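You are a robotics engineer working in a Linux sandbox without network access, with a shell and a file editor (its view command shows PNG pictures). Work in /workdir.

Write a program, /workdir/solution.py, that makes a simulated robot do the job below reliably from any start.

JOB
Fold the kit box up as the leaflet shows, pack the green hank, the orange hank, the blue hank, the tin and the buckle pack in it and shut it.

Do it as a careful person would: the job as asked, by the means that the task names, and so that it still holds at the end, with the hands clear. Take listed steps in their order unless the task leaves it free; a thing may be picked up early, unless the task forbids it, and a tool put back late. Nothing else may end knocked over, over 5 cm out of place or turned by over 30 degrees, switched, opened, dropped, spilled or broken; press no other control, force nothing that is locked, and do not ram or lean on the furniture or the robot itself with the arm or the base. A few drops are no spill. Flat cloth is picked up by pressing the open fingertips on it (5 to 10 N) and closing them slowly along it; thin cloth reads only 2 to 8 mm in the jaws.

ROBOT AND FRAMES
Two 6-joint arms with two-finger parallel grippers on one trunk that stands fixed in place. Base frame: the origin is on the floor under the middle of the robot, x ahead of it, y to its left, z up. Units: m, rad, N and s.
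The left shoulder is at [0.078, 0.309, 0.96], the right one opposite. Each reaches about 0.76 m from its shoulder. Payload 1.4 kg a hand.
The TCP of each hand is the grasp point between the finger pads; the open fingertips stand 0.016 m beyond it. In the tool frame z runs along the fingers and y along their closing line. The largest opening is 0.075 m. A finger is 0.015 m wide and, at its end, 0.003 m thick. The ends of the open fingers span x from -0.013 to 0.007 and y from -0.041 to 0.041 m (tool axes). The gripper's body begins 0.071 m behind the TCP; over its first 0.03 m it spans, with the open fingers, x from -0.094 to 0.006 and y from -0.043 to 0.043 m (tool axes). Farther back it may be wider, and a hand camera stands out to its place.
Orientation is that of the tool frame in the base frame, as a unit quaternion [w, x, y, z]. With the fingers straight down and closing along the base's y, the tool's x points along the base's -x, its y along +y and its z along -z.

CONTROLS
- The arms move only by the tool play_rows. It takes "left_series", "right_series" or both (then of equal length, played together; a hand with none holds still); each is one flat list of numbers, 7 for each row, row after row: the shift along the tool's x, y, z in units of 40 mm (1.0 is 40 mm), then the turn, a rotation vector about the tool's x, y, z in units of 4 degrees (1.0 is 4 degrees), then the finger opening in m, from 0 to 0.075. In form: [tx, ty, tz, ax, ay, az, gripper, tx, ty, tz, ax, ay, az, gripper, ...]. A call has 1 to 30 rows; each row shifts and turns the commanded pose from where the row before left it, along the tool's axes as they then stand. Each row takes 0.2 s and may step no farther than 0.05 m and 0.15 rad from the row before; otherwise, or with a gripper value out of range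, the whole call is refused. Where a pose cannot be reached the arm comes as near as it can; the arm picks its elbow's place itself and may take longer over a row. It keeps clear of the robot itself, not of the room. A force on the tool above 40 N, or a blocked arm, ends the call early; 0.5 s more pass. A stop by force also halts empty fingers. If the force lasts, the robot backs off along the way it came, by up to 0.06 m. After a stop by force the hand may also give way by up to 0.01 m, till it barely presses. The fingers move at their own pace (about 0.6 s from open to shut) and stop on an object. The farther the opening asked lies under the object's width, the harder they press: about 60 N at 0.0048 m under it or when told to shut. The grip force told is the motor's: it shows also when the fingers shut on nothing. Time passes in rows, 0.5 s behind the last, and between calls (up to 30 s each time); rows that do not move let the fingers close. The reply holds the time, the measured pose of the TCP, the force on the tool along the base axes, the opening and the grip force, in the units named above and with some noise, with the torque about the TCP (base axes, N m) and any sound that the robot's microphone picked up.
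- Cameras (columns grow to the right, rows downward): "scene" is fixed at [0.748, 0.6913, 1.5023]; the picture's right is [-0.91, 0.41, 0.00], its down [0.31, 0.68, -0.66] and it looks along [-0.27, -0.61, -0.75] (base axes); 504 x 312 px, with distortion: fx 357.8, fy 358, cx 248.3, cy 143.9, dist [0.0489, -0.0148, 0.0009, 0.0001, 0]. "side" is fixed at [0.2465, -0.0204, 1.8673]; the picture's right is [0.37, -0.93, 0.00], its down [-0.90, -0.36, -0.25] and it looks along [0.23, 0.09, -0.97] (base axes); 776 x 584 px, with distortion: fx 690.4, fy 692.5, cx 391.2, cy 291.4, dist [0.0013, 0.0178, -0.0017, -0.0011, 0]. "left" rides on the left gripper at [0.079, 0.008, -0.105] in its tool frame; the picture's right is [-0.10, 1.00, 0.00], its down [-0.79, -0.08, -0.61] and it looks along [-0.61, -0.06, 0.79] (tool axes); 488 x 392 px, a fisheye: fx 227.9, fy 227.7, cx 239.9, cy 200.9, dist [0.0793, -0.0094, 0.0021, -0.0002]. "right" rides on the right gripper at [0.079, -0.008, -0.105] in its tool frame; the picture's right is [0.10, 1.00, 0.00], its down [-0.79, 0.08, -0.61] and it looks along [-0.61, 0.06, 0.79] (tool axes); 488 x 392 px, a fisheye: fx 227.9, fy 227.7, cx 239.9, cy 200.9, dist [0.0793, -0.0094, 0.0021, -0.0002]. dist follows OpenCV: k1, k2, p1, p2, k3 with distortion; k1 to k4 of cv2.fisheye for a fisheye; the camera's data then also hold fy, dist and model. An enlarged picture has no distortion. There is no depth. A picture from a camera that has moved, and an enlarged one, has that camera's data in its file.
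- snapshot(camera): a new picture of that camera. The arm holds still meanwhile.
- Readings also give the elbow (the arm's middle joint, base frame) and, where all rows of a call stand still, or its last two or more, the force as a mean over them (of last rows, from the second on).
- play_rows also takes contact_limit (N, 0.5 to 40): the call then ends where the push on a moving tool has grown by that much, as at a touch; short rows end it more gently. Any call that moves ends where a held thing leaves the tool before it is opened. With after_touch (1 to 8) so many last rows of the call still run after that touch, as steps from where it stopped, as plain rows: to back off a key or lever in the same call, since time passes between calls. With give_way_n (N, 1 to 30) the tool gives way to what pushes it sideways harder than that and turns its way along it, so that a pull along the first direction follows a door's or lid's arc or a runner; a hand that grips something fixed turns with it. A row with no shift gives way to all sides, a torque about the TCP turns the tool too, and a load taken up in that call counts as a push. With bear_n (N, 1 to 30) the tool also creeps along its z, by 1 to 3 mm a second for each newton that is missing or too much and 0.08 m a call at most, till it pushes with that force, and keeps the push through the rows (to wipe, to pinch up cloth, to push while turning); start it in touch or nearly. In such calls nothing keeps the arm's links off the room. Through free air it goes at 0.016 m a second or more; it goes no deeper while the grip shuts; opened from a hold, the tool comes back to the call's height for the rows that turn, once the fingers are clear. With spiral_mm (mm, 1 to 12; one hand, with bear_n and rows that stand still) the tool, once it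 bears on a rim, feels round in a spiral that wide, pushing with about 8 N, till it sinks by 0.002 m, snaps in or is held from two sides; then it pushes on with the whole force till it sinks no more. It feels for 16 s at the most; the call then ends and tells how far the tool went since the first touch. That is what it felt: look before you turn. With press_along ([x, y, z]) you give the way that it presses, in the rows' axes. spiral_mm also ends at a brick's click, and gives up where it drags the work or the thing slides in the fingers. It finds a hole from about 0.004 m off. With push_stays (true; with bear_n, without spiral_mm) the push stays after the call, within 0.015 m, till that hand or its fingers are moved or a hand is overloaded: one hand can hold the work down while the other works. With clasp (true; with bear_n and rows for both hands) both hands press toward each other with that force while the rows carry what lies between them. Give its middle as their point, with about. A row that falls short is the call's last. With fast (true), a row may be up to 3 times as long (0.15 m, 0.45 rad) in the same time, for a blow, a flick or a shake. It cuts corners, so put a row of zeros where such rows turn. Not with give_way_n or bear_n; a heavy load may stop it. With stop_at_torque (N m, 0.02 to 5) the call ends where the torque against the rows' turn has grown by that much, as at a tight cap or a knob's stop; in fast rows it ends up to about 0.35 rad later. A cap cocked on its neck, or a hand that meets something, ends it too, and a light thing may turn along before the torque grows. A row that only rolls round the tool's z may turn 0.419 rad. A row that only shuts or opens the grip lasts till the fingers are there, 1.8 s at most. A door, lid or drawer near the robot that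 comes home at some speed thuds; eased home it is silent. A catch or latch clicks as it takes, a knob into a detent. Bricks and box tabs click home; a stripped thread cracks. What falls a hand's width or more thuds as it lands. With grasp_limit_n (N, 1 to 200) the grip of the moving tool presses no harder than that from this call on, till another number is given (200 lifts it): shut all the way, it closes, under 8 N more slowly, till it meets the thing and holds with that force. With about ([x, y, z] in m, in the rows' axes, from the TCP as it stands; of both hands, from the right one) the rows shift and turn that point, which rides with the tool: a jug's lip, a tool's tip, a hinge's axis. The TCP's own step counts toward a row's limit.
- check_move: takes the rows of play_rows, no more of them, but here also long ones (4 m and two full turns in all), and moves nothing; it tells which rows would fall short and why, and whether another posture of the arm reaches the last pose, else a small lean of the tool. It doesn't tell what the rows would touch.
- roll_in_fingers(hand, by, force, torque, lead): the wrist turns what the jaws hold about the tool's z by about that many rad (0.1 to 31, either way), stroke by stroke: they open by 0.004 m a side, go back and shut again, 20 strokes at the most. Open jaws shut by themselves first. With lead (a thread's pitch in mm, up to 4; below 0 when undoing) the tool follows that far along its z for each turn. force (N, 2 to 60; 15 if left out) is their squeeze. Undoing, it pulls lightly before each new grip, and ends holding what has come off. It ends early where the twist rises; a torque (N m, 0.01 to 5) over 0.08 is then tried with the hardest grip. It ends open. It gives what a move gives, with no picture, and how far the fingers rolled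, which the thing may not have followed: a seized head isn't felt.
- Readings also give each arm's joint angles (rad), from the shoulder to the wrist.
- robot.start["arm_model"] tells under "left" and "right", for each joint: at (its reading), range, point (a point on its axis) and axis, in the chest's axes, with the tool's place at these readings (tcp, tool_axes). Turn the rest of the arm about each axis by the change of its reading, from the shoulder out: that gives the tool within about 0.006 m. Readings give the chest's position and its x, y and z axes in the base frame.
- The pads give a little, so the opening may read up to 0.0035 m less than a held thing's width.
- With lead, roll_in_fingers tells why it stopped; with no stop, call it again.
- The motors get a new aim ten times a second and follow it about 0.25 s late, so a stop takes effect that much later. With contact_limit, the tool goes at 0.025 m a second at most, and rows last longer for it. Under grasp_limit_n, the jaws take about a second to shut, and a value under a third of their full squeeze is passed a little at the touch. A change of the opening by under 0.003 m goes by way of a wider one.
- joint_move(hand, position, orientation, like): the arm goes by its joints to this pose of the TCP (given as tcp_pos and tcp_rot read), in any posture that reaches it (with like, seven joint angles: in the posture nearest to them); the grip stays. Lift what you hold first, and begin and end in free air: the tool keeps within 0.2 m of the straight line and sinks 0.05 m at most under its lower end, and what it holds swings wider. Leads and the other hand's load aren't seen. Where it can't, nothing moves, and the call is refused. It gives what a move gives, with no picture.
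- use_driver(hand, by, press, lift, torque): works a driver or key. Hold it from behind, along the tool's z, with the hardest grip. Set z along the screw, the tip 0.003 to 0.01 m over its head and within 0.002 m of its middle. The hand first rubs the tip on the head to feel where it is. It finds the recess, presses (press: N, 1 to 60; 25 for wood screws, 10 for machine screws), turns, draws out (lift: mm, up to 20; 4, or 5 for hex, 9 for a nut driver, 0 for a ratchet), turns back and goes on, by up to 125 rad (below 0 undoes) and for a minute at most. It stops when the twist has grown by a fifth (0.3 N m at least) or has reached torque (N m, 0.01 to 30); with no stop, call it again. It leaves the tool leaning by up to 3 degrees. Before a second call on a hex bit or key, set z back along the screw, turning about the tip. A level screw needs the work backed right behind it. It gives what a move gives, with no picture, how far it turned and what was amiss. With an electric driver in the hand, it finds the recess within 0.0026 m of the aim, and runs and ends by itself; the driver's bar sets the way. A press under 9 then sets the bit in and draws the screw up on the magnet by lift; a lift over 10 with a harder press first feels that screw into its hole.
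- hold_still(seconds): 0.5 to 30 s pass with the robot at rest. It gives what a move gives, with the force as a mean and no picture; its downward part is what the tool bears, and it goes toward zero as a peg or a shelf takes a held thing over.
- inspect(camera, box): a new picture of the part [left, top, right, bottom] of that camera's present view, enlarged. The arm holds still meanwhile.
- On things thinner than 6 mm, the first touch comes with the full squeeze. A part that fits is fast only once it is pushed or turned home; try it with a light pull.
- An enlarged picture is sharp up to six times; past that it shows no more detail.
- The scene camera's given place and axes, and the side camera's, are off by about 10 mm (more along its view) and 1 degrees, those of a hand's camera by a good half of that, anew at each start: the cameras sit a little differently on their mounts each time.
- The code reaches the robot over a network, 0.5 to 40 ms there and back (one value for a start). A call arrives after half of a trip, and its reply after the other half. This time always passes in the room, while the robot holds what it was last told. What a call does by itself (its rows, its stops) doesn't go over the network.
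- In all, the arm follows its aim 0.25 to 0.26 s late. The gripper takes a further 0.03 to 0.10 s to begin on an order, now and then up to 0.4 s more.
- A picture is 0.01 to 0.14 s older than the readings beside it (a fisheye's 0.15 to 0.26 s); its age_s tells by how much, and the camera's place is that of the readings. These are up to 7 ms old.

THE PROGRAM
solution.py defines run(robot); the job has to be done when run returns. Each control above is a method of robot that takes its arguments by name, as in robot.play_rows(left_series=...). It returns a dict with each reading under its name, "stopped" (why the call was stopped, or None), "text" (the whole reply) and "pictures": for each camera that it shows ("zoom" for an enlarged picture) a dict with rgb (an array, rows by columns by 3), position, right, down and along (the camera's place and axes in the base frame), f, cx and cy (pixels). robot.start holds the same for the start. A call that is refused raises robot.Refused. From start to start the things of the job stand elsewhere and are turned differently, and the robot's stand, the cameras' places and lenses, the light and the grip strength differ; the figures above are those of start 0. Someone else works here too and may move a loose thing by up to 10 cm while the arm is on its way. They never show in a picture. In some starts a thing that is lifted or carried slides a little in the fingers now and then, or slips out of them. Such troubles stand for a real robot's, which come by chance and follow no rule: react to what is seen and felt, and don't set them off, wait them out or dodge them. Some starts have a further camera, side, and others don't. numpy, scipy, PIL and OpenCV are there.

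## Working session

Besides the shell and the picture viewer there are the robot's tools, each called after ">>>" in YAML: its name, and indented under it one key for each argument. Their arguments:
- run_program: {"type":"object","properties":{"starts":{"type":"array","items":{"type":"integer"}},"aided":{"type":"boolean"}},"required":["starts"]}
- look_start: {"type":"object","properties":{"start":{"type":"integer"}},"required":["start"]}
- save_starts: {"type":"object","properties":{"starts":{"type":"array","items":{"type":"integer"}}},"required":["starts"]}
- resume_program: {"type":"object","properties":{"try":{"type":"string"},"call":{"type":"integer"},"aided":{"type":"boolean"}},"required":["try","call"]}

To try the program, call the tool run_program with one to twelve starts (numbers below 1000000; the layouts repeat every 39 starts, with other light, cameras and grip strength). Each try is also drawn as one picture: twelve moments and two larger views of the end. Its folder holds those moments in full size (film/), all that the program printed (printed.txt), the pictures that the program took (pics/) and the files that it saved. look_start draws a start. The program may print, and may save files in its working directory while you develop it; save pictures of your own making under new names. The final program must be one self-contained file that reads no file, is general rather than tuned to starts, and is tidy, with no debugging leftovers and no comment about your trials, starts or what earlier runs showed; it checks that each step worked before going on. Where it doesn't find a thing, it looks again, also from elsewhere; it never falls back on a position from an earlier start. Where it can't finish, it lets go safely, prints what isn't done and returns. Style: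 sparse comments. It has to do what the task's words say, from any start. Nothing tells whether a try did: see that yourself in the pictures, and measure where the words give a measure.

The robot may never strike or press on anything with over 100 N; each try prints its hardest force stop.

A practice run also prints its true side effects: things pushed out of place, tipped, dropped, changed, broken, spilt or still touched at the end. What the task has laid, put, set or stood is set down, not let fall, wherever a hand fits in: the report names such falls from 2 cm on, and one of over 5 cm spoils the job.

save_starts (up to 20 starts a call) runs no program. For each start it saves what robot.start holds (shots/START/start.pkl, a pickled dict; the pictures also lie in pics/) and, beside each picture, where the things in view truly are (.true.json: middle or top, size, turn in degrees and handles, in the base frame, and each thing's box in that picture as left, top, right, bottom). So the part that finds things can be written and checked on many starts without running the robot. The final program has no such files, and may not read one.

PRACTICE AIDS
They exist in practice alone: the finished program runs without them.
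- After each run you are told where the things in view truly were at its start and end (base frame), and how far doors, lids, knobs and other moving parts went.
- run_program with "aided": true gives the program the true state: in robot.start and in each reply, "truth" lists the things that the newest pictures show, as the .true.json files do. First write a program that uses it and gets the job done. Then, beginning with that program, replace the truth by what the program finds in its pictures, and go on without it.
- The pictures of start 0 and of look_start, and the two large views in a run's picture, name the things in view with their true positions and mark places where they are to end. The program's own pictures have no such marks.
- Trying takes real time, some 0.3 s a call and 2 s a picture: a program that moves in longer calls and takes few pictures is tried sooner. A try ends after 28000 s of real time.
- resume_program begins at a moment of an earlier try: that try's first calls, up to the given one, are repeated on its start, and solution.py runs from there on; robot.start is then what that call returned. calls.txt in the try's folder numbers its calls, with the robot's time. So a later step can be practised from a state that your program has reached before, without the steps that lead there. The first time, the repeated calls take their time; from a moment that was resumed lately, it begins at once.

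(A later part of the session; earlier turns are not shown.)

```bash
cd /workdir && cat src/a_geometry.py src/b_box.py
```

```text
"""Folds the kit box, packs it and shuts it."""
import itertools
from collections import namedtuple
from contextlib import contextmanager
from functools import partial

import cv2
import numpy as np
from scipy.spatial.distance import cdist
from scipy.spatial.transform import Rotation

rad, deg, norm = np.radians, np.degrees, np.linalg.norm
EX, EY, EZ = np.eye(3)
HANDS = ("left", "right")
JOINTS = [0, 1, 3, 4, 5, 6]
TABLE = 0.74
TIP = 0.016
OPEN = 0.075


class Trouble(Exception):
    pass


class Stopped(Trouble):
    pass


def mm(a):
    return np.array(a, float) / 1000


def unit(v):
    v = np.asarray(v, float)
    return v / (norm(v, axis=-1, keepdims=True) + 1e-12)


def skew(v):
    return np.array([[0, -v[2], v[1]], [v[2], 0, -v[0]], [-v[1], v[0], 0]])


def expm(v):
    return cv2.Rodrigues(np.asarray(v, float))[0]


def logm(R):
    return Rotation.from_matrix(R).as_rotvec()


def turn(axis, degrees):
    return expm(unit(axis) * rad(degrees))


def turns(axis, angles):
    K, a = skew(axis), np.asarray(angles)[..., None, None]
    return np.eye(3) + np.sin(a) * K + (1 - np.cos(a)) * (K @ K)


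def axes(z, y):
    z = unit(z)
    y = unit(y - z * np.dot(y, z))
    return np.c_[np.cross(y, z), y, z]


def wrap(a):
    return (a + np.pi) % (2 * np.pi) - np.pi


def hand_spheres(width):
    """Centre and radius of the spheres that cover a hand, in its tool frame."""
    rows = [(x, y, -90, 27) for x in (-70, -18) for y in (-29, 29)]
    rows += [(-45, 0, -125, 36), (81, 0, -108, 26), (50, 0, -115, 14), (20, 0, -120, 12)]
    for x, y, z, r in ((-38, 12, -56, 17), (-10, 11, -45, 15), (-8, 5, -20, 12), (-4, 2, -3, 9), (-3, 1.5, 10, 6)):
        rows += [(x, side * (width * 500 + y), z, r) for side in (-1, 1)]
    return mm(rows)


class Arm:
    """Kinematics of one arm as its motors read."""

    def __init__(self, model, chest):
        self.q0 = np.array(model["at"])[JOINTS]
        self.limits = np.array(model["range"])[JOINTS]
        self.points = np.array(model["point"])[JOINTS] + chest
        self.axes = unit(np.array(model["axis"])[JOINTS])
        self.p = np.array(model["tcp"]) + chest
        u, _, v = np.linalg.svd(np.array(model["tool_axes"]).T)
        self.R = u @ v
        P, A = self.points, self.axes
        self.out = unit(np.cross(A[1], EZ))
        self.wrist = P[5] + A[5] * (A[5] @ (P[4] - P[5]))
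        fore = unit(P[3] - P[2])
        bow = P[2] + 0.06 * turn(A[1], -76) @ fore
        nose = unit(P[4] - self.wrist)
        self.body = [(1, P[1] + (P[2] - P[1]) * s, 0.042) for s in (0.3, 0.55, 0.8)]
        self.body += [(2, P[2], 0.055), (2, bow, 0.055)]
        self.body += [(2, bow + (P[3] - bow) * s, 0.04) for s in (0.25, 0.45, 0.65, 0.83, 1)]
        self.body += [(3, self.wrist + nose * 0.062, 0.04), (3, (P[3] + self.wrist) / 2 + nose * 0.035, 0.035),
                      (4, self.wrist, 0.038)]

    def fk(self, q, full=False):
        R, t, P, A = np.eye(3), np.zeros(3), [], []
        for point, axis, angle in zip(self.points, self.axes, q - self.q0):
            P.append(R @ point + t)
            A.append(R @ axis)
            E = expm(axis * angle)
            t, R = t + R @ (point - E @ point), R @ E
        pose = R @ self.p + t, R @ self.R
        return (*pose, np.array(P), np.array(A)) if full else pose

    def jacobian(self, q):
        p, R, P, A = self.fk(q, True)
        return p, R, np.vstack([np.cross(A, p - P).T, A.T])

    def ik(self, p, R):
        """Joint angles for many poses, and how far each stays inside the joints' ranges (rad)."""
        p, R = np.reshape(p, (-1, 3)), np.reshape(R, (-1, 3, 3))
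        P, A = self.points, self.axes
        wrist = p + R @ (self.R.T @ (self.wrist - self.p)) - P[0]
        swing = wrap(np.arctan2(wrist[:, 1], wrist[:, 0]) - np.arctan2(self.out[1], self.out[0]))
        back = turns(EZ, -swing)
        M = back @ R @ self.R.T

        def flat(v):
            return v @ self.out + 1j * v[..., 2]

        z = M @ A[5]
        side = A[1] @ np.cross(A[4], A[5])
        d5 = (np.arcsin(np.clip(z @ A[1], -1, 1)) - np.arcsin(A[1] @ A[5])) * np.sign(side)
        E5 = turns(A[4], d5)
        pitch = -np.angle(flat(z) / flat(E5 @ A[5]))
        rest = (turns(A[1], pitch) @ E5).transpose(0, 2, 1) @ M @ A[4]
        d6 = np.arctan2(np.cross(A[4], rest) @ A[5], rest @ A[4])
        goal = flat(np.einsum("nij,nj->ni", back, wrist) + P[0] - P[1]) - flat(self.wrist - P[3]) * np.exp(-1j * pitch)
        upper, fore = flat(P[2] - P[1]), flat(P[3] - P[2])
        cos = (abs(goal) ** 2 - abs(upper) ** 2 - abs(fore) ** 2) / (2 * abs(upper) * abs(fore))
        d3 = np.arccos(cos.clip(-1, 1)) + np.angle(fore / upper)
        d2 = -np.angle(goal / (upper + fore * np.exp(-1j * d3)))
        middle = self.limits.mean(1)
        q = middle + wrap(self.q0 + np.c_[swing * A[0][2], d2, d3, pitch - d2 - d3, d5, d6] - middle)
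        room = np.minimum(q - self.limits[:, 0], self.limits[:, 1] - q).min(1)
        return q, np.minimum(room, np.where(cos < 1, np.arccos(cos.clip(-1, 1)), 1 - cos) - 0.3)

    def refine(self, p, R, q):
        for _ in range(20):
            a, B, J = self.jacobian(q)
            miss = np.r_[p - a, 0.2 * logm(R @ B.T)]
            if norm(miss) < 5e-5:
                break
            J[3:] *= 0.2
            q = q + J.T @ np.linalg.solve(J @ J.T + 1e-4 * np.eye(6), miss)
        return q

    def spheres(self, Q, width=OPEN):
        """Centres (pose, sphere, 3) and radii of the spheres that cover the arm and its hand."""
        Q = np.reshape(Q, (-1, 6)) - self.q0
        R, t, links = np.eye(3), np.zeros(3), []
        for point, axis, angles in zip(self.points, self.axes, Q.T):
            E = turns(axis, angles)
            t, R = t + (R @ (point - E @ point)[..., None])[..., 0], R @ E
            links.append((R, t))
        hand = hand_spheres(width)
        parts = self.body + [(5, self.p + self.R @ s[:3], s[3]) for s in hand]
        return np.stack([links[k][0] @ c + links[k][1] for k, c, _ in parts], 1), np.array([r for *_, r in parts])


def project(camera, points):
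    view = np.array([camera["right"], camera["down"], camera["along"]])
    x, y, z = np.moveaxis((np.asarray(points, float) - camera["position"]) @ view.T, -1, 0)
    k = camera.get("dist")
    if camera.get("model") == "fisheye":
        r = np.hypot(x, y) + 1e-12
        a = np.arctan2(r, z)
        scale = a * np.polyval([k[3], k[2], k[1], k[0], 1], a * a) / r
        u, v = x * scale, y * scale
    else:
        u, v = x / np.maximum(z, 1e-3), y / np.maximum(z, 1e-3)
        if k is not None:
            r2 = np.minimum(u * u + v * v, 2)
            g = np.polyval([k[4], k[1], k[0], 1], r2)
            u, v = (u * g + 2 * k[2] * u * v + k[3] * (r2 + 2 * u * u),
                    v * g + k[2] * (r2 + 2 * v * v) + 2 * k[3] * u * v)
    return np.stack([camera["f"] * u + camera["cx"], camera.get("fy", camera["f"]) * v + camera["cy"]], -1)


# The blank, in its own frame: the origin under the middle of the base, y toward the lid.
CARD = 0.003
Panel = namedtuple("Panel", "parent pivot axis outline")


def cut_panels():
    def panel(parent, pivot, axis, outline):
        return Panel(parent, np.r_[mm(pivot), CARD / 2], np.r_[axis, 0.0], mm(outline))

    def mirrored(half):
        return half + [(-x, y) for x, y in half[::-1]]

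    tabs = [(39, -193), (41, -196), (71, -196), (73, -193), (96, -193), (98.6, -141.4)]
    panels = {
        "base": panel(None, (0, 0), (0, 0), mirrored([(101.5, -81.5), (101.5, 81.5)])),
        "front wall": panel("base", (0, -81.5), (-1, 0), mirrored([(103, -135.5), (103, -81.5)])),
        "wall top": panel("front wall", (0, -134.5), (-1, 0), mirrored([(98.6, -141.4), (98.8, -134.5)])),
        "inner wall": panel("wall top", (0, -141.4), (-1, 0), mirrored(tabs)),
        "back wall": panel("base", (0, 81.5), (1, 0), mirrored([(101.5, 81.5), (101.5, 135.5)])),
        "lid": panel("back wall", (0, 134.5), (1, 0), mirrored([(98, 134.5), (98, 289)])),
        "flap": panel("lid", (0, 287.6), (1, 0), mirrored([(92.6, 287.6), (80.6, 333)]))}
    side = np.array([(101.5, -79), (154.5, -79), (154.5, 79), (101.5, 79)])
    ear = np.array([(105, 78.3), (153, 78.3), (153, 118.5), (143, 138.2), (105, 138.2)])
    wing = np.array([(97, 141.3), (106, 143), (115.2, 149), (124.5, 159.5), (133.3, 173.5), (142, 190.8),
                     (142, 263.9), (97, 281)])
    for s, word in ((-1, "left"), (1, "right")):
        panels[f"{word} side"] = panel("base", (s * 101.5, 0), (0, -s), side * [s, 1])
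        panels[f"{word} front ear"] = panel(f"{word} side", (0, -78.3), (-1, 0), ear * [s, -1])
        panels[f"{word} back ear"] = panel(f"{word} side", (0, 78.3), (1, 0), ear * [s, 1])
        panels[f"{word} wing"] = panel("lid", (s * 97, 0), (0, -s), wing * [s, 1])
    return panels


def rim(outline, step=0.006):
    """Points along an outline, each with its outward direction."""
    ends = np.roll(outline, -1, 0)
    sense = np.sign(np.sum(outline[:, 0] * ends[:, 1] - outline[:, 1] * ends[:, 0]))
    rows = []
    for a, b in zip(outline, ends):
        length, d = norm(b - a), unit(b - a)
        if length > 0.008:
            n = max(1, int(length / step))
            along = 0.002 + (np.arange(n) + 0.5) / n * (length - 0.004)
            rows += [(*(a + d * s), sense * d[1], -sense * d[0]) for s in along]
    return np.array(rows)


def ring(outline, step=0.03):
    sides = zip(outline, np.roll(outline, -1, 0))
    points = np.vstack([np.linspace(a, b, int(norm(b - a) / step) + 1, endpoint=False) for a, b in sides])
    return np.c_[points, np.full(len(points), CARD / 2)]


PANELS = cut_panels()
CREASES = list(PANELS)[1:]
RIMS = {name: rim(p.outline) for name, p in PANELS.items()}
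RINGS = {name: ring(p.outline) for name, p in PANELS.items()}
HULLS = {name: cv2.convexHull(p.outline.astype(np.float32))[:, 0].astype(float) for name, p in PANELS.items()}


def fold(angles, R=np.eye(3), t=np.zeros(3)):
    """Each panel's turn and shift for these crease angles (degrees), with the base at R, t."""
    places = {"base": (R, t)}
    for name in CREASES:
        panel = PANELS[name]
        R, t = places[panel.parent]
        E = turn(panel.axis, angles.get(name, 0))
        places[name] = R @ E, t + R @ (panel.pivot - E @ panel.pivot)
    return places


def inside(hull, points):
    d = np.roll(hull, -1, 0) - hull
    return (d[:, 0] * (points[:, None, 1] - hull[:, 1]) >= d[:, 1] * (points[:, None, 0] - hull[:, 0])).all(1)


def cast(places, eye, points):
    """The nearest panel on each ray from the eye through a point, and its distance as a share of the point's."""
    share, who = np.full(len(points), np.inf), np.full(len(points), -1)
    for i, (name, (R, t)) in enumerate(places.items()):
        e, rays = R.T @ (eye - t), (points - eye) @ R
        for z in (0, CARD):
            s = (z - e[2]) / (rays[:, 2] + 1e-12)
            hit = (s > 0) & (s < share) & inside(HULLS[name], e[:2] + s[:, None] * rays[:, :2])
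            share[hit], who[hit] = s[hit], i
    return who, share


def slabs(places):
    """The panels as blocks: axes, middle and half sizes."""
    blocks = []
    for name, (R, t) in places.items():
        low, high = np.r_[PANELS[name].outline.min(0), 0], np.r_[PANELS[name].outline.max(0), CARD]
        blocks.append((R, R @ (low + high) / 2 + t, (high - low) / 2))
    return blocks


def gaps(blocks, centres, radii):
    """For each pose, the least gap between its spheres and the blocks."""
    gap = np.full(len(centres), 1.0)
    for R, middle, half in blocks:
        d = abs((centres - middle) @ R) - half
        gap = np.minimum(gap, (norm(np.maximum(d, 0), axis=-1) + np.minimum(d.max(-1), 0) - radii).min(-1))
    return gap
```

```bash
cd /workdir && cat src/c_world.py src/d_rig.py
```

```text
ARM_ERRORS = 22
BOX = 2 * ARM_ERRORS
APEXES = np.array([[0.0057, -0.0395, TIP], [0.0057, 0.0395, TIP]])


def placed(view, position, A):
    return {**view, "position": position, "right": A[:, 0], "down": A[:, 1], "along": A[:, 2]}


def sample(image, pixels):
    pixels = pixels.astype(np.float32)
    return cv2.remap(image, pixels[..., 0], pixels[..., 1], cv2.INTER_LINEAR)


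def balanced(view):
    """The picture in units of the table's white."""
    image = view["rgb"].astype(np.float32)
    light = image.sum(2) + 1
    pale = (np.ptp(image, axis=2) < 0.073 * light) & (light > np.percentile(light, 70))
    return image / (np.median(image[pale], 0) if pale.sum() > 50 else np.float32(200))


def card_map(image):
    """1 where a balanced picture shows card, -1 where it shows the table, and 0 elsewhere."""
    r, g, b = np.moveaxis(cv2.GaussianBlur(image, (0, 0), 0.8), 2, 0)
    light = (r + g + b) / 3 + 1e-3
    warm, hue = (r - b) / light, (g - b) / (r - b + 1e-6)
    card = (warm > 0.28) & (warm < 0.95) & (hue > 0.3) & (hue < 0.72) & (light > 0.1)
    return card.astype(np.float32) - ((abs(warm) < 0.16) & (light > 0.42))


def uncovered(camera, centres, radii):
    """The pixels that none of these spheres hides."""
    mask = np.ones(camera["rgb"].shape[:2], np.uint8)
    circle = np.exp(2j * np.pi * np.arange(12) / 12)
    for centre, radius in zip(centres, radii):
        ray = unit(centre - camera["position"])
        if ray @ camera["along"] > 0.1:
            side = unit(np.cross(ray, camera["down"]))
            ring = centre + (radius + 0.006) * (np.outer(circle.real, side) + np.outer(circle.imag, np.cross(ray, side)))
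            cv2.fillPoly(mask, [project(camera, ring).clip(-9999, 9999).astype(np.int32)], 0)
    return mask


def shadow(camera, places):
    """The pixels that the card covers, at half size."""
    mask = np.zeros((np.array(camera["rgb"].shape[:2]) + 1) // 2, np.uint8)
    rings = [RINGS[name] @ R.T + t for name, (R, t) in places.items()]
    pixels = (project(camera, np.vstack(rings)) * 8).clip(-99999, 99999).astype(np.int32)
    for ring in np.split(pixels, np.cumsum([len(ring) for ring in rings[:-1]])):
        cv2.fillPoly(mask, [ring], 1, shift=4)
    return mask


def find_fingertips(view):
    """Where the open fingers end in their own camera's picture, or None."""
    expected = project(placed(view, view["mount"], view["axes"]), APEXES)
    light, found = view["rgb"].astype(np.float32).max(2), []
    for x, y in expected.astype(int):
        patch = cv2.resize(light[y - 30:y + 45, x - 30:x + 31], None, fx=4, fy=4, interpolation=cv2.INTER_CUBIC)
        level = (np.percentile(patch[-60:], 20) + np.percentile(patch[:120], 30)) / 2
        labels = cv2.connectedComponents((patch < level).astype(np.uint8))[1]
        low = labels[-8:][labels[-8:] > 0]
        if not len(low):
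            return None
        rows, columns = np.nonzero(labels == np.bincount(low).argmax())
        top = rows.min()
        if top < 8 or np.ptp(columns[rows < top + 16]) > 48:
            return None
        found.append([(columns[rows < top + 8].mean() + 0.5) / 4 + x - 30.5, top / 4 + y - 30.5])
    split = np.diff(found - expected, axis=0)[0]
    return np.array(found) if abs(split[0]) < 18 and abs(split[1]) < 4.5 else None


class World:
    """A Kalman filter over both arms' errors, the box's place and its crease angles.

    An arm's errors are its joints' offsets and sag, its foot's shift and tilt, and its camera's shift and tilt.
    """

    def __init__(self, arms):
        self.arms = arms
        arm = [0.01, 0.012, 0.012, 0.04, 0.04, 0.04, *rad([0.08, 0.1, 0.4, 0.7]), *[0.0015] * 3, 0.008, 0.014, 0.004,
               0.004, 0.004, 0.006, *[0.011] * 3]
        self.P = np.diag(np.square(arm * 2 + [0.01, 0.01, 0.03] + [1e-3] * len(CREASES)))
        self.x = np.zeros(len(self.P))

    def errors(self, hand):
        return self.x[HANDS.index(hand) * ARM_ERRORS:][:ARM_ERRORS]

    def weight_moments(self, hand, q):
        p, R, P, A = self.arms[hand].fk(q, True)
        centres = np.array([(P[1] + P[2]) / 2, (P[2] + P[3]) / 2, P[4], P[5], p + R @ [-0.04, 0, -0.09]])
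        weights = np.array([13.7, 9.8, 4.4, 3.9, 6.9])
        levers = np.array([weights[j - 1:] @ (centres[j - 1:] - P[j]) for j in (1, 2, 3, 4)])
        return A[1:5, 1] * levers[:, 0] - A[1:5, 0] * levers[:, 1]

    def tool(self, hand, q, slopes=False):
        """The tool's true pose at these joint readings, and how it moves with the arm's errors."""
        arm, e, moments = self.arms[hand], self.errors(hand), self.weight_moments(hand, q)
        p, R, J = arm.jacobian(q + e[:6] + np.r_[0, e[6:10] * moments, 0])
        E, foot = expm(e[13:16]), arm.points[0]
        p, R = foot + E @ (p - foot) + e[10:13], E @ R
        if not slopes:
            return p, R
        stand = np.eye(6)
        stand[:3, 3:] = -skew(p - foot)
        return p, R, np.hstack([J, J[:, 1:5] * moments, stand])

    def readings(self, hand, p, R, q):
        """The joint readings, near q, at which the tool truly has this pose."""
        limits = self.arms[hand].limits
        for _ in range(30):
            a, B, J = self.tool(hand, q, True)
            miss = np.r_[p - a, 0.2 * logm(R @ B.T)]
            if norm(miss) < 1e-4:
                break
            J = J[:, :6] * np.repeat([1, 0.2], 3)[:, None]
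            step = J.T @ np.linalg.solve(J @ J.T + 1e-4 * np.eye(6), miss)
            q = np.clip(q + step * min(1, 0.5 / abs(step).max()), limits[:, 0] + 0.02, limits[:, 1] - 0.02)
        if norm(miss) > 0.008:
            raise Trouble(f"the {hand} hand cannot reach its aim")
        return q

    def camera(self, view):
        """A hand picture's camera at its true place, and how that place moves with the state."""
        e, k = self.errors(view["hand"]), HANDS.index(view["hand"]) * ARM_ERRORS
        p, R, J = self.tool(view["hand"], view["q"], True)
        position = p + R @ (view["mount"] + e[16:19])
        J[:3] -= skew(position - p) @ J[3:]
        H = np.zeros((6, len(self.x)))
        H[:, k:k + 16], H[:3, k + 16:k + 19], H[3:, k + 19:k + 22] = J, R, R
        return placed(view, position, R @ expm(e[19:22]) @ view["axes"]), H

    def frame(self, box=None):
        box = self.x[BOX:] if box is None else box
        return expm(EZ * box[2]), np.array([box[0], box[1], TABLE])

    def angles(self, box=None):
        return dict(zip(CREASES, deg((self.x[BOX:] if box is None else box)[3:])))

    def places(self, box=None):
        return fold(self.angles(box), *self.frame(box))

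    def loosen(self, shift, degrees):
        k = np.arange(BOX, BOX + 3)
        self.P[k, k] += np.square([shift, shift, rad(degrees)])

    def expect(self, crease, degrees, spread):
        i = BOX + 3 + CREASES.index(crease)
        self.P[i], self.P[:, i] = 0, 0
        self.x[i], self.P[i, i] = rad(degrees), rad(spread) ** 2

    def see_fingertips(self, view):
        found = find_fingertips(view)
        if found is None:
            return

        def expected(e):
            return project(placed(view, view["mount"] + e[:3], expm(e[3:]) @ view["axes"]), APEXES).ravel()

        k, before = HANDS.index(view["hand"]) * ARM_ERRORS + 16, self.x.copy()
        for _ in range(3):
            e, H = self.x[k:k + 6], np.zeros((4, len(self.x)))
            H[:, k:k + 6] = np.array([(expected(e + d) - expected(e)) / 1e-5 for d in np.eye(6) * 1e-5]).T
            gain = self.P @ H.T @ np.linalg.inv(H @ self.P @ H.T + np.eye(4) * 0.16)
            self.x = before + gain @ (found.ravel() - expected(e) + H @ (self.x - before))
        self.P -= gain @ H @ self.P

    def silhouette(self, camera, box):
        """Points on the card's edges that stand against the table: place, direction, outward normal and panel."""
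        places, eye, rows = self.places(box), camera["position"], []
        for i, (name, (R, t)) in enumerate(places.items()):
            at, out, e = RIMS[name][:, :2], RIMS[name][:, 2:], R.T @ (eye - t)
            z = np.where((((e[:2] - at) * out).sum(1) > 0) == (e[2] > CARD / 2), 0, CARD)
            rows.append((np.c_[at, z] @ R.T + t, np.c_[-out[:, 1], out[:, 0], 0 * z] @ R.T,
                         np.c_[out, z / CARD - 0.5] @ R.T, np.full(len(z), i)))
        X, D, out, who = map(np.concatenate, zip(*rows))
        N = unit(np.cross(D, X - eye))
        N *= np.sign((N * out).sum(1))[:, None]
        pixels, size = project(camera, X), np.array(camera["rgb"].shape[1::-1])
        keep = ((pixels > 4) & (pixels < size - 5)).all(1) & (unit(X - eye) @ camera["along"] > 0.2)
        for beside in (0.003, 0.022):
            keep[keep] = cast(places, eye, (X + N * norm(X - eye, axis=1)[:, None] * beside)[keep])[0] < 0
        return X[keep], D[keep], N[keep], who[keep]

    def motion(self, X, who, box):
        """How points on the panels move with the box's place and creases."""
        places, M = self.places(box), np.zeros((len(X), 3, len(box)))
        M[:, 0, 0] = M[:, 1, 1] = 1
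        M[:, :, 2] = np.cross(EZ, X - places["base"][1])
        for i, name in enumerate(PANELS):
            own = who == i
            while name != "base" and own.any():
                panel = PANELS[name]
                R, t = places[panel.parent]
                M[own, :, 3 + CREASES.index(name)] = np.cross(R @ panel.axis, X[own] - R @ panel.pivot - t)
                name = panel.parent
        return M

    def linearised(self, camera, box):
        """The silhouette's pixels, their outward normals, and their shifts with the camera's and the box's state."""
        X, D, N, who = self.silhouette(camera, box)
        pixels = project(camera, X)
        G = np.stack([(project(camera, X + e) - pixels) / 1e-4 for e in np.eye(3) * 1e-4], 2)
        normal = unit(np.einsum("nij,nj->ni", G, D))[:, ::-1] * [1, -1]
        normal *= np.sign(np.einsum("ni,nij,nj->n", normal, G, N))[:, None]
        g = np.einsum("ni,nij->nj", normal, G)
        J = np.c_[-g, -np.cross(X - camera["position"], g), np.einsum("nj,njk->nk", g, self.motion(X, who, box))]
        return pixels, normal, J

    def varied(self, camera, d):
        A = expm(d[3:6]) @ np.c_[camera["right"], camera["down"], camera["along"]]
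        return placed(camera, camera["position"] + d[:3], A), self.x[BOX:] + d[6:]

    def search(self, first, S, labels):
        """The change of the camera's and the box's state that lays the card's shape best over the labels."""
        prior, spread = np.linalg.inv(S), np.sqrt(S.diagonal())

        def score(d):
            camera, box = self.varied(first, d)
            return cv2.sumElems(labels * shadow(camera, self.places(box)))[0] - 25 * np.sqrt(1 + d @ prior @ d)

        d = np.zeros(len(S))
        J = self.linearised(*self.varied(first, d))[2][:, :9]
        if len(J) < 10:
            return d
        root = np.linalg.cholesky(S[:9, :9])
        _, sizes, V = np.linalg.svd(J @ root / np.sqrt(len(J)), full_matrices=False)
        ways = [(size, np.r_[root @ v / size, d[9:]]) for size, v in zip(sizes, V)]
        creases = [(spread[i], np.eye(len(d))[i]) for i in range(9, len(d)) if spread[i] > rad(2)]
        best = score(d)
        for step in (16, 8, 4, 2):
            for _ in range(6):
                before = best
                moves = [[way * step * k for k in (-2, -1, 1, 2)] for size, way in ways if size > step / 8]
                moves += [[way * rad(step / 2) * k for k in range(-6, 7) if 0 < rad(step / 2) * abs(k) < 4 * size]
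                          for size, way in creases]
                for line in moves:
                    best, d = max([(best, d)] + [(score(d + move), d + move) for move in line], key=lambda e: e[0])
                if best < before + 5:
                    break
        return d

    def fit(self, view):
        """Fits the card to a hand picture; gives the share of its silhouette that matched."""
        image = balanced(view)
        brown, light = image[..., 0] - image[..., 2], image.mean(2)
        first, H = self.camera(view)
        clear = uncovered(first, *view["arm"])
        H = np.vstack([H, np.eye(len(self.x))[BOX:]])
        noise = np.diag(np.square([0.0006] * 3 + [0.0025] * 3 + [1e-5] * (len(H) - 6)))
        d = self.search(first, H @ self.P @ H.T + noise, (card_map(image) * clear)[::2, ::2])
        jump = np.r_[np.zeros(BOX), d[6:]] ** 2
        P = self.P + np.diag(np.where(jump > 4 * self.P.diagonal(), jump, 0))
        S = H @ P @ H.T + noise
        prior = np.linalg.inv(S)
        for reach in (8, 6, 4, 3, 2, 2):
            pixels, normal, J = self.linearised(*self.varied(first, d))
            if len(J) < 25:
                return 0
            offset, found = find_edges(brown, light, pixels, normal, reach)
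            seen = sample(clear * np.float32(1), pixels[None])[0] > 0.9
            step = np.zeros(len(d))
            for _ in range(4):
                miss = offset - J @ step
                weight = found * seen / (1 + (miss / (0.3 * reach)) ** 2) / (0.5 * reach) ** 2
                information = J.T @ (J * weight[:, None]) + prior
                step = np.linalg.solve(information, J.T @ (weight * offset) - prior @ d)
            d = d + step
        matched = (found & seen & (abs(miss) < 1)).sum()
        share = matched / max(50, (seen & (sample(light, pixels[None])[0] > 0.3)).sum())
        if share > 0.5:
            gain = P @ H.T @ prior
            self.x = self.x + gain @ d
            P -= gain @ (S - np.linalg.inv(information)) @ gain.T
            self.P = (P + P.T) / 2
        return share


def find_edges(brown, light, pixels, normal, reach):
    """How far along each normal the card gives way to the table, and whether it does."""
    steps = np.arange(-reach - 4, reach + 4.01, 0.5)
    lines = pixels[:, None] + steps[None, :, None] * normal[:, None]
    B, L = cv2.GaussianBlur(sample(brown, lines), (9, 1), 1.6), sample(light, lines)
    before, after = B[:, 1:-15], B[:, 15:-1]
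    drop = (B[:, 6:-10] - B[:, 10:-6]) * ((L[:, 15:-1] > 0.45) & (before > 0.1) & (after < 0.6 * before)) + 1e-6
    best = (drop * (1 - 0.3 * (steps[8:-8] / reach) ** 2)).argmax(1)
    k, i = best.clip(1, drop.shape[1] - 2), np.arange(len(best))
    a, b, c = drop[i, k - 1], drop[i, k], drop[i, k + 1]
    return steps[k + 8] + 0.5 * np.clip(0.5 * (a - c) / (a - 2 * b + c - 1e-9), -1, 1), (b > 0.04) & (best == k)


# An aim for a hand: the TCP's true pose, the opening, and the force and torque that the tool is to exert.
Key = namedtuple("Key", "p R width push", defaults=(None, np.zeros(6)))
STIFFNESS = np.array([80, 80, 80, 10, 10, 10.0])
FRICTION_LAG = np.array([0.005, 0.014, 0.009, 0.006, 0.008, 0.008])
DOWN = axes(-EZ, EY)
TABLE_TOP = (np.eye(3), EZ * (TABLE - 0.5), np.array([2, 2, 0.5]))
TRUNK = [(np.eye(3), np.array([0, 0, 0.86]), np.array([0.158, 0.45, 0.06]))]
TRUNK += [(np.eye(3), np.array([0.06, y, 1]), np.array([0.075, 0.06, 0.12])) for y in (-0.3, 0.3)]
FOREARM, FINGERS = 7, 6


def other(hand):
    return HANDS[hand == "left"]


def between(a, b, step=0.06):
    return np.linspace(a, b, int(abs(b - a).max() / step) + 2)


def sphere_gap(ours, theirs):
    """The least gap between two sets of spheres, at any of their poses."""
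    (a, r), (b, s) = ours, theirs
    return (cdist(a.reshape(-1, 3), b.reshape(-1, 3)) - np.tile(r, len(a))[:, None] - np.tile(s, len(b))).min()


class Rig:
    """Moves the arms along joint paths, leading the soft joints by their friction and by the force wanted."""

    def __init__(self, robot):
        self.robot = robot
        chest = np.array(robot.start["chest position"])
        self.arms = {h: Arm(robot.start["arm_model"][h], chest) for h in HANDS}
        self.world = World(self.arms)
        self.q, self.furniture, self.loose, self.astray = {}, [], {}, set()
        self.note(robot.start)
        self.aim = dict(self.q)
        self.lead, self.bend, self.push = ({h: np.zeros(6) for h in HANDS} for _ in range(3))
        self.width = {h: min(OPEN, robot.start[h + "_width"]) for h in HANDS}

    def note(self, reply):
        self.reply = reply
        for h in HANDS:
            R = Rotation.from_quat(np.roll(reply[h + "_tcp_rot"], -1)).as_matrix()
            self.q[h] = self.arms[h].refine(reply[h + "_tcp_pos"], R, np.array(reply[h + "_joint angles"])[JOINTS])

    def pose(self, hand):
        return self.world.tool(hand, self.q[hand])

    def tip(self, hand):
        p, R = self.pose(hand)
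        return p + R[:, 2] * TIP

    def opening(self, hand):
        return self.reply[hand + "_width"]

    def view(self, hand):
        picture = self.robot.snapshot(camera=hand)["pictures"][hand]
        p, R = self.arms[hand].fk(self.q[hand])
        far = other(hand)
        centres, radii = self.arms[far].spheres(self.q[far] + self.world.errors(far)[:6], self.opening(far))
        return {**picture, "hand": hand, "q": self.q[hand], "mount": R.T @ (picture["position"] - p),
                "arm": (centres[0], radii),
                "axes": R.T @ np.c_[picture["right"], picture["down"], picture["along"]]}

    def sent(self, hand):
        return self.aim[hand] + self.lead[hand] + self.bend[hand]

    def bending(self, hand, q, push):
        return self.arms[hand].jacobian(q)[2].T @ push / STIFFNESS if push.any() else np.zeros(6)

    def series(self, hand, Q, widths):
        poses = [self.arms[hand].fk(q) for q in Q]
        return np.array([[*(R.T @ (b - a) / 0.04), *(logm(R.T @ B) / rad(4)), np.clip(w, 0, OPEN)]
                         for (a, R), (b, B), w in zip(poses, poses[1:], widths)]).round(5)

    def send(self, sent, widths, **options):
        """Plays the steps between these joint aims, split where they are too long for a row."""
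        scale = 3 if options.get("fast") else 1
        while len(next(iter(widths.values()))):
            rows = {h: self.series(h, sent[h][:31], widths[h]) for h in sent}
            long = np.flatnonzero(np.any([(norm(r[:, :3], axis=1) > 1.24 * scale) |
                                          (norm(r[:, 3:6], axis=1) > 2.13 * scale) for r in rows.values()], 0))
            if len(long):
                sent = {h: np.insert(Q, long + 1, (Q[long] + Q[long + 1]) / 2, 0) for h, Q in sent.items()}
                widths = {h: np.insert(w, long, w[long]) for h, w in widths.items()}
                continue
            self.note(self.robot.play_rows(**{h + "_series": r.ravel().tolist() for h, r in rows.items()}, **options))
            why = self.reply["stopped"] or ("short" in self.reply["text"] and "an arm fell short of its aim")
            if why:
                log("WHY", [l for l in self.reply["text"].split("\n") if not l.startswith(("left", "right", "chest", "t:")) or "short" in l])
                for h in rows:
                    self.aim[h] = self.q[h]
                    self.lead[h], self.bend[h], self.push[h] = np.zeros((3, 6))
                    self.astray.add(h)
                raise Stopped(why)
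            sent, widths = {h: Q[30:] for h, Q in sent.items()}, {h: w[30:] for h, w in widths.items()}

    def realign(self, hand):
        """After a stop the arm's command is unknown; a joint move in free air sets it anew."""
        p, R = self.arms[hand].fk(self.sent(hand))
        try:
            self.note(self.robot.joint_move(hand=hand, position=p.tolist(), like=np.insert(self.q[hand], 2, 0).tolist(),
                                            orientation=np.roll(Rotation.from_matrix(R).as_quat(), 1).tolist()))
            self.astray.discard(hand)
        except self.robot.Refused as refusal:
            log("realign", refusal)

    def play(self, paths, **options):
        """Plays each hand's rows of joint angles, opening and push."""
        count = max(map(len, paths.values()))
        sent, widths = {}, {}
        for h, path in paths.items():
            path = path + path[-1:] * (count - len(path))
            sent[h], widths[h] = [self.sent(h)], np.array([row[1] for row in path], float)
            for q, self.width[h], self.push[h] in path:
                self.lead[h] = np.clip(self.lead[h] + 3 * (q - self.aim[h]), -FRICTION_LAG, FRICTION_LAG)
                self.aim[h], self.bend[h] = q, self.bending(h, q, self.push[h])
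                sent[h].append(self.sent(h))
        self.send({h: np.array(Q) for h, Q in sent.items()}, widths, **options)

    def line(self, hand, keys, speed=0.12, spin=0.5):
        """Rows along straight pieces through the keys."""
        q, width, push, rows = self.aim[hand], self.width[hand], self.push[hand], []
        p, R = self.world.tool(hand, q)
        for key in keys:
            twist, before, after = logm(key.R @ R.T), width, width if key.width is None else key.width
            seconds = max(norm(key.p - p) / speed, norm(twist) / spin, norm(key.push - push) / 25)
            n = max(1, round(seconds / 0.2 + 0.3))
            for s in np.arange(1, n + 1) / n:
                q = self.world.readings(hand, p + (key.p - p) * s, expm(twist * s) @ R, q)
                wanted = before + (after - before) * s
                if s == 1 or min(abs(wanted - width), abs(wanted - after)) > 0.0032:
                    width = wanted
                rows.append((q, width, push + (key.push - push) * s))
            p, R, push = key.p, key.R, key.push
        return rows

    def steps(self, hand, keys):
        """One row for each key."""
        q, rows = self.aim[hand], []
        for key in keys:
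            q = self.world.readings(hand, key.p, key.R, q)
            rows.append((q, key.width, key.push))
        return rows

    def move(self, hand, keys, speed=0.12, spin=0.5, rest=0, **options):
        rows = self.line(hand, keys, speed, spin)
        self.play({hand: rows + rows[-1:] * rest}, **options)

    def settle(self, hand, tolerance=0.0015):
        """Trims the lead until the arm, in free air, stands at its aim."""
        for _ in range(2):
            arm, miss, lead = self.arms[hand], self.aim[hand] - self.q[hand], self.lead[hand]
            if norm(arm.fk(self.aim[hand])[0] - arm.fk(self.q[hand])[0]) < tolerance:
                return
            before = self.sent(hand)
            trimmed = np.where(miss * lead > 0, lead + 0.8 * miss, np.sign(miss) * FRICTION_LAG * 0.8)
            self.lead[hand] = np.where(abs(miss) < 0.0012, lead, trimmed).clip(-2 * FRICTION_LAG, 2 * FRICTION_LAG)
            self.send({hand: np.array([before, self.sent(hand)])}, {hand: np.array([self.width[hand]])})

    def obstacles(self):
        return [TABLE_TOP, *self.furniture, *self.loose.values()]

    def clearance(self, hand, Q, width, blocks):
        centres, radii = self.arms[hand].spheres(Q + self.world.errors(hand)[:6], width)
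        return np.minimum(gaps(blocks, centres, radii), gaps(TRUNK, centres[:, FOREARM:], radii[FOREARM:]) + 0.015)

    def apart(self, left, right, widths=(OPEN, OPEN)):
        """The gap between the arms at each pair of joint angles."""
        (a, r), (b, s) = self.arms["left"].spheres(left, widths[0]), self.arms["right"].spheres(right, widths[1])
        return (norm(a[:, :, None] - b[:, None], axis=3) - r[:, None] - s).min((1, 2))

    def solve(self, hand, key):
        q = self.arms[hand].ik(key.p, key.R)[0][0] - self.world.errors(hand)[:6]
        return self.world.readings(hand, key.p, key.R, q)

    def parked(self, hand):
        side = 1 if hand == "left" else -1
        return Key(np.array([0.33, side * 0.33, TABLE + 0.23]), turn(EY, -15) @ DOWN)

    def lifted(self, hand, q):
        """The postures in reach that hold the hand higher."""
        p, R = self.arms[hand].fk(q)
        shifts = [EZ * z - R[:, 2] * z / 2 for z in (0.03, 0.06, 0.1)] + [EZ * 0.02 - R[:, 2] * 0.1]
        Q, room = self.arms[hand].ik(p + shifts, [R] * 4)
        return list(Q[room > 0.02])

    def route(self, hand, goal, width, alone):
        """The shortest clear way to these joint angles, as a chain of postures."""
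        start, blocks, far = self.aim[hand], self.obstacles() + slabs(self.world.places()), other(hand)

        def lifted(q):
            return [[]] + [[above] for above in self.lifted(hand, q)]

        def cost(chain):
            return sum(abs(b - a).max() + 0.1 for a, b in zip(chain, chain[1:]))

        def clearance(Q):
            gap, poses = self.clearance(hand, Q, width, blocks), {hand: Q, far: self.aim[far]}
            return np.minimum(gap, self.apart(poses["left"], poses["right"], (width, width))) if alone else gap

        park = self.solve(hand, self.parked(hand))
        middles = [[], [(start + goal) / 4 + park / 2], [np.r_[park[:5], (start[5] + goal[5]) / 2]], [park]]
        chains = [[start, *a, *m, *b, goal] for a in lifted(start) for m in middles for b in lifted(goal)]
        ends = clearance(np.array([start, goal]))
        best = -1, None
        for chain in sorted(chains, key=cost):
            Q = np.vstack([between(a, b) for a, b in zip(chain, chain[1:])])
            away = abs(Q[:, None] - [start, goal]).max(2)
            slack = (clearance(Q) - np.minimum(0.035, (ends - 0.003 + 0.05 * away).min(1))).min()
            if slack >= 0:
                return chain
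            best = max(best, (slack, chain), key=lambda pair: pair[0])
        if best[0] < -0.02:
            raise Trouble(f"no clear way for the {hand} hand")
        return best[1]

    def pace(self, hand, chain, speed):
        rows = []
        for a, b in zip(chain, chain[1:]):
            steps = self.series(hand, np.linspace(a, b, 9), np.zeros(8))
            n = max(norm(steps[:, :3], axis=1).max(), norm(steps[:, 3:6], axis=1).max() / 2) * 8 / speed
            rows += list(np.linspace(a, b, int(n) + 2)[1:])
        return rows

    def go(self, goals, speed=1.6):
        """Takes the hands through free air to these keys, together or one behind the other."""
        widths = {h: self.width[h] if h not in goals or goals[h].width is None else goals[h].width for h in HANDS}
        ways = {h: [self.aim[h]] for h in HANDS}
        for h, key in goals.items():
            chain = self.route(h, self.solve(h, key), max(widths[h], self.width[h]), len(goals) == 1)
            ways[h] = self.pace(h, chain, speed)
        for wait, first in itertools.product((0, 3, 6, 12, 30), HANDS):
            late = other(first)
            timed = {first: ways[first], late: [self.aim[late]] * min(wait, len(ways[first])) + ways[late]}
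            count = max(map(len, timed.values()))
            timed = {h: np.array(Q + Q[-1:] * (count + 2 - len(Q))) for h, Q in timed.items()}
            gap = self.apart(*(timed[h] + self.bend[h] for h in HANDS), [widths[h] for h in HANDS])
            if len(goals) == 1 or gap.min() > min(0.02, gap[0] - 0.004, gap[-1] - 0.004):
                paths = {h: [(q, widths[h], np.zeros(6)) for q in timed[h]] for h in goals}
                self.play(paths, **({"fast": True} if speed > 1 else {}))
                for h in sorted(self.astray & set(goals)):
                    self.realign(h)
                return
        if all(norm(self.pose(h)[0] - self.parked(h).p) < 0.05 for h in goals):
            raise Trouble("the arms are in each other's way")
        for h in goals:
            self.go({h: self.parked(h)}, speed)
        self.go(goals, speed)

    def rate(self, hand, keys, blocks, beside=None):
        """The true and the sent joint angles for these keys, and their margin to limits and obstacles (1 is ample)."""
        arm, e = self.arms[hand], self.world.errors(hand)
        true, room = arm.ik([k.p - e[10:13] for k in keys], [k.R for k in keys])
        if room.min() < -0.05:
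            return None, room.min() - 1
        bend = np.array([self.bending(hand, q, k.push) for q, k in zip(true, keys)])
        sent = true - e[:6] + bend
        room = min(room.min() + 0.05, (sent - arm.limits[:, 0]).min(), (arm.limits[:, 1] - sent).min())
        width = max(k.width or 0 for k in keys)
        centres, radii = arm.spheres(true, width)
        gap = min(gaps(blocks, centres[:, :-FINGERS - 2], radii[:-FINGERS - 2]).min(),
                  gaps(self.furniture, centres, radii).min())
        Q = np.stack([true, sent])
        centres, radii = arm.spheres(Q, width)
        gap = min(gap, gaps(TRUNK, centres[:, FOREARM:], radii[FOREARM:]).min() + 0.004)
        for mine, theirs in zip(Q, () if beside is None else beside):
            pair = (mine, theirs) if hand == "left" else (theirs, mine)
            gap = min(gap, self.apart(*pair, (0.04, 0.04)).min() - 0.006)
        return Q, min((room - 0.04) / 0.2, gap / 0.02, 1)
```

```bash
cd /workdir && sed -n 1,260p src/f_fold.py
```

```text
# A way to do something: its cost, the hand, a function that gives its keys, and the stroke it belongs to.
Plan = namedtuple("Plan", "cost hand keys stroke", defaults=(None,))
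# For each wall that lies flat at first: its height, and the middle and half length of its straight edge (mm).
WALLS = {"side": (53, 0, 55), "wing": (45, 227, 22), "flap": (45.4, 0, 55), "top": (58.5, 0, 22)}
FRONT = ("front wall", "wall top", "inner wall")
PIN_FORCE, PIN_GRIP, HOLD_FORCE = 27, 15, 18
GRIP_FOLD = 132


def fingertip(point, R, width=0.0, force=np.zeros(3), offset=np.zeros(3)):
    """The key that puts the middle of the fingertips, or the place that far beside it, at a point."""
    lever = R[:, 2] * TIP + offset
    return Key(point - lever, R, width, np.r_[force, np.cross(lever, force)])


def raised(key, height):
    return Key(key.p + EZ * height, key.R, key.width)


def backed(key, distance):
    return Key(key.p - key.R[:, 2] * distance, key.R, key.width)


def upright(yaw, lean=0, toward=EX):
    """A hand that points down, turned by yaw, its wrist leaning toward a direction."""
    return turn(np.cross(EZ, toward), lean) @ turn(EZ, yaw) @ DOWN


STANCES = [(lean, upright(yaw, lean, turn(EZ, way) @ EX)) for yaw in range(0, 360, 30)
           for lean, way in [(0, 0), *itertools.product((15, 30), range(0, 360, 90))]]


def crease_frame(world, name, along):
    """A place on a flat panel's crease, the way out from it, and the height of the wall beyond."""
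    (R, t), panel = world.frame(), PANELS[name]
    height, middle, half = mm(WALLS[name.split()[-1]])
    origin = panel.pivot * [1, 1, 0] + abs(panel.axis) * (middle + along * half)
    return R @ origin + t, R @ np.cross(EZ, panel.axis), height


class Stroke:
    """One finger pins the card behind a crease; the other grips the wall's edge and lifts it as the hand tilts.

    Once the wall stands steeply between the fingers, the edge slides on the pad and the closing grip folds it over.
    """

    def __init__(self, world, name, along, flip, lean, tilt):
        self.world, self.name, self.along, self.flip, self.lean, self.tilt = world, name, along, flip, lean, tilt
        self.height, angles = crease_frame(world, name, along)[2], world.angles()
        start = angles[name] + (angles["inner wall"] if name == "wall top" else 0)
        self.first = np.interp(start, (6, 16), (-2.5, 2))
        self.reach = self.height * np.cos(rad(start)) + CARD / 2 * np.sin(rad(start))
        self.rise = self.height * np.sin(rad(start)) - CARD / 2
        self.pin = np.clip(OPEN - self.reach - 0.007, 0.009, 0.04)
        self.shut = max(0.004, self.pin * np.sin(rad(GRIP_FOLD)) / np.sin(rad(GRIP_FOLD - tilt)))

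    def stuck_angle(self, tilt):
        shift = self.pin * (np.sin(rad(tilt)) - np.sin(rad(self.first))) - self.reach * np.sin(rad(self.first))
        return tilt + deg(np.arcsin(min(1, (self.rise + CARD / 2 + shift) / self.height)))

    def slides(self, tilt):
        return self.stuck_angle(tilt) - tilt > 45

    def span(self, tilt):
        stuck = self.pin * np.cos(rad(tilt)) + self.height * np.cos(rad(self.stuck_angle(tilt) - tilt))
        return self.shut if self.slides(tilt) and tilt > 0.6 * self.tilt else stuck

    def key(self, tilt, span, width=None, up=0.0, back=0.0, force=PIN_FORCE, heel=False):
        crease, out, _ = crease_frame(self.world, self.name, self.along)
        closing = out * np.cos(rad(tilt)) + EZ * np.sin(rad(tilt))
        tool = turn(closing, self.lean) @ axes(out * np.sin(rad(tilt)) - EZ * np.cos(rad(tilt)), closing * self.flip)
        point = crease - out * self.pin + EZ * (CARD + up) - tool[:, 2] * back
        key = fingertip(point, tool, span if width is None else width, -EZ * force, -closing * span / 2)
        share = 0.35 if heel and self.rise < 0.005 else 0
        return key._replace(push=key.push + np.r_[0, 0, 0, np.cross(closing * span * share, -EZ * force)])

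    def keys(self):
        return [self.key(self.first, OPEN, up=self.rise + 0.025, force=0), self.key(self.first, OPEN),
                *(self.key(t, self.span(t)) for t in (self.tilt / 2, self.tilt)),
                self.key(self.tilt * 0.6, OPEN, back=0.05, force=0)]


class Folder(Rig):
    def look(self, hand):
        view = self.view(hand)
        matched = self.world.fit(view)
        self.seen(view, matched)
        return matched

    def seen(self, view, matched):
        pass

    def trace(self, *_):
        pass

    def wait(self, seconds):
        self.note(self.robot.hold_still(seconds=seconds))

    @contextmanager
    def touching(self, hand):
        """Work on the card, which may shift it; after a stop the hand eases its grip and draws back."""
        entry = self.aim[hand]
        try:
            yield
        except Stopped as why:
            log("stopped", why)
            self.trace("stop", None)
            q, width = self.q[hand], min(OPEN, max(self.opening(hand) + 0.02, 0.035))
            chain = [q, *self.lifted(hand, q)[:2][-1:], entry]
            self.play({hand: [(q, width, np.zeros(6)) for q in [q] * 3 + self.pace(hand, chain, 0.6) + [entry] * 2]})
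            self.realign(hand)
        self.world.loosen(0.004, 1.2)

    def at(self, x, y, z):
        """A point given in mm in the box's frame."""
        R, t = self.world.frame()
        return R @ mm([x, y, z]) + t

    def blocks(self, *without):
        return self.obstacles() + slabs({n: p for n, p in self.world.places().items() if n not in without})

    def ranked(self, plans, blocks, beside=None):
        """The plans that keep clear of joint limits and obstacles, best first, each with its joint angles."""
        waiting = []
        for plan in sorted(plans, key=lambda plan: plan.cost):
            while waiting and waiting[0][0] <= plan.cost:
                yield waiting.pop(0)[1:]
            Q, margin = self.rate(plan.hand, plan.keys(), blocks, beside)
            if margin > 0:
                travel = abs(Q[0, 0] - self.aim[plan.hand]).max()
                waiting.append((plan.cost + 2 * (1 - margin) + 0.2 * travel, plan, Q))
                waiting.sort(key=lambda entry: entry[0])
        for entry in waiting:
            yield entry[1:]

    def choose(self, plans, blocks, what, beside=None):
        for plan, _ in self.ranked(plans, blocks, beside):
            return plan
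        raise Trouble(f"no way to reach {what}")

    def lift_edge(self, name):
        plans = []
        for along, flip, lean, tilt in itertools.product((0, -1, 1), (1, -1), (0, -20, 20), (48, 41, 34, 27, 20)):
            stroke = Stroke(self.world, name, along, flip, lean, tilt)
            wanted = 34 if stroke.rise < 0.005 or stroke.pin > 0.032 else 48
            cost = abs(tilt - wanted) / 12 + 0.2 * abs(along) + abs(lean) / 50
            plans += [Plan(cost, hand, stroke.keys, stroke) for hand in HANDS]
        _, hand, _, stroke = self.choose(plans, self.blocks(name), f"the {name}")
        self.go({hand: stroke.keys()[0], other(hand): self.parked(other(hand))})
        self.look(hand)
        first, slides = stroke.first, stroke.slides(stroke.tilt)
        angle = 0.54 * (120 if slides else stroke.stuck_angle(stroke.tilt)) - 4
        back = stroke.tilt if slides else next(t for t in np.arange(first, 50) if stroke.stuck_angle(t) > angle)
        tilts = [*np.linspace(first, stroke.tilt, 5), *[stroke.tilt] * 9, *np.linspace(stroke.tilt, back, 5)[1:]]
        with self.touching(hand):
            landed = stroke.key(first, OPEN, force=0)
            self.move(hand, [stroke.key(first, OPEN, up=0.006, force=0), landed, landed,
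                             stroke.key(first, OPEN, force=24, heel=True),
                             stroke.key(first, stroke.span(first), 0.02, force=24, heel=True)], rest=4, grasp_limit_n=14)
            self.trace("gripped", hand, stroke)
            keys = [stroke.key(t, stroke.span(t), stroke.shut) for t in tilts]
            keys += [stroke.key(back, OPEN, force=force) for force in (20, 18, 10, 0)]
            self.play({hand: self.steps(hand, keys)}, grasp_limit_n=PIN_GRIP, fast=True)
            self.move(hand, [stroke.key(back, OPEN, back=0.035, force=0), stroke.key(15, OPEN, up=0.07, force=0)],
                      0.2, 0.7, rest=2)
        if name == "wall top":
            self.world.expect(name, 0.2 * angle, 3)
            self.world.expect("inner wall", 0.8 * angle, 10)
        else:
            self.world.expect(name, angle, 12)
        self.look(hand)
        self.trace("after", hand)

    def holds(self, spots):
        """Plans to press the card down at one of these spots (mm)."""
        def keys(spot, R):
            return [fingertip(self.at(*spot, 3), R, force=-EZ * HOLD_FORCE)]

        return [Plan(0.15 * i + lean / 60, hand, partial(keys, spot, R))
                for i, spot in enumerate(spots) for lean, R in STANCES for hand in HANDS]

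    def partners(self, plans):
        """The feasible plans with their spheres; the fingers above their tips have to be clear too."""
        blocks, found = self.blocks(), []
        for plan, Q in self.ranked(plans, blocks):
            centres, radii = self.arms[plan.hand].spheres(Q, 0.0)
            if gaps(blocks, centres[:1, -8:-4], radii[-8:-4])[0] > 0.006:
                found.append((plan, (centres, radii)))
        return found

    def partner(self, hand, Q, partners):
        """The cheapest partner that keeps clear of this hand's postures, with its cost."""
        spheres, best = self.arms[hand].spheres(Q, 0.05), (np.inf, None)
        for plan, theirs in partners:
            if plan.hand != hand and plan.cost < best[0]:
                gap = sphere_gap(spheres, theirs)
                cost = plan.cost + max(0, 2 - gap / 0.015)
                if gap > 0.008 and cost < best[0]:
                    best = cost, plan
        return best

    def pair(self, plans, blocks, spots, what):
        """The best plan for which the other hand can hold the card down, and that hold."""
        holds, best = self.partners(self.holds(spots)), (np.inf, None, None)
        for plan, Q in itertools.islice(self.ranked(plans, blocks), 40):
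            if plan.cost > best[0]:
                break
            cost, hold = self.partner(plan.hand, Q, holds)
            if plan.cost + cost < best[0]:
                best = plan.cost + cost, plan, hold
        if best[1] is None:
            raise Trouble(f"no way to reach {what} with both hands")
        return best[1:]

    def assisted(self, plans, blocks, spots, what):
        """Takes a hand to the start of the best plan, with the other one pressing the card down."""
        for holder in (h for h in HANDS if self.push[h].any()):
            tip = self.tip(holder)
            if min(norm(self.at(*spot, 3) - tip) for spot in spots) < 0.025:
                beside = np.array([[self.aim[holder]], [self.sent(holder)]])
                for plan, _ in self.ranked([p for p in plans if p.hand != holder and p.cost < 1], blocks, beside):
                    self.go({plan.hand: plan.keys()[0]})
                    self.look(plan.hand)
                    return plan
            self.let_go(holder)
        plan, hold = self.pair(plans, blocks, spots, what)
        self.go({hold.hand: raised(hold.keys()[0], 0.07), plan.hand: plan.keys()[0]})
        self.look(hold.hand)
        pressed = hold.keys()[0]
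        self.move(hold.hand, [raised(pressed, 0.006), raised(pressed, 0), pressed], 0.15)
        self.world.loosen(0.002, 0.5)
        self.look(plan.hand)
        return plan

    def overfold_keys(self, name, goal, along, R):
        """The shut fingers push a half raised wall over, and follow it as it springs back."""
        crease, out, height = crease_frame(self.world, name, along)
        start = self.world.angles()[name]

        def key(angle, gap=0.0, radial=0.0, tangential=0.0):
            a = rad(angle)
            up, on = out * np.cos(a) + EZ * np.sin(a), EZ * np.cos(a) - out * np.sin(a)
            lap = min(0.018, height * np.sin(rad(min(start, 90))) - 0.003)
            beside = height * up + R[:, 2] * lap + out * (0.008 + gap)
            over = (height - lap + 0.002) * up - on * (0.004 + gap)
            share = np.clip((angle - 80) / 40, 0, 1)
            point = crease + EZ * CARD / 2 + beside * (1 - share) + over * share
            return fingertip(point, R, 0.0, on * tangential - up * radial)

        first = key(start, 0.012)
        keys = [key(a, 0, np.interp(a, (15, 45, 90), (9, 5, 0)), np.interp(a, (15, 45, 120, 160), (2, 4, 5, 9)))
                for a in np.interp(range(8), (0, 3, 7), (start, 80, goal))]
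        last = key(75, 0.006)
        return [raised(first, 0.04), first, *keys, key(135), key(105), last, raised(last, 0.04)]

    def overfold(self, name, goal):
        parent = PANELS[name].parent
        s = np.sign(PANELS[name].pivot[0])
```

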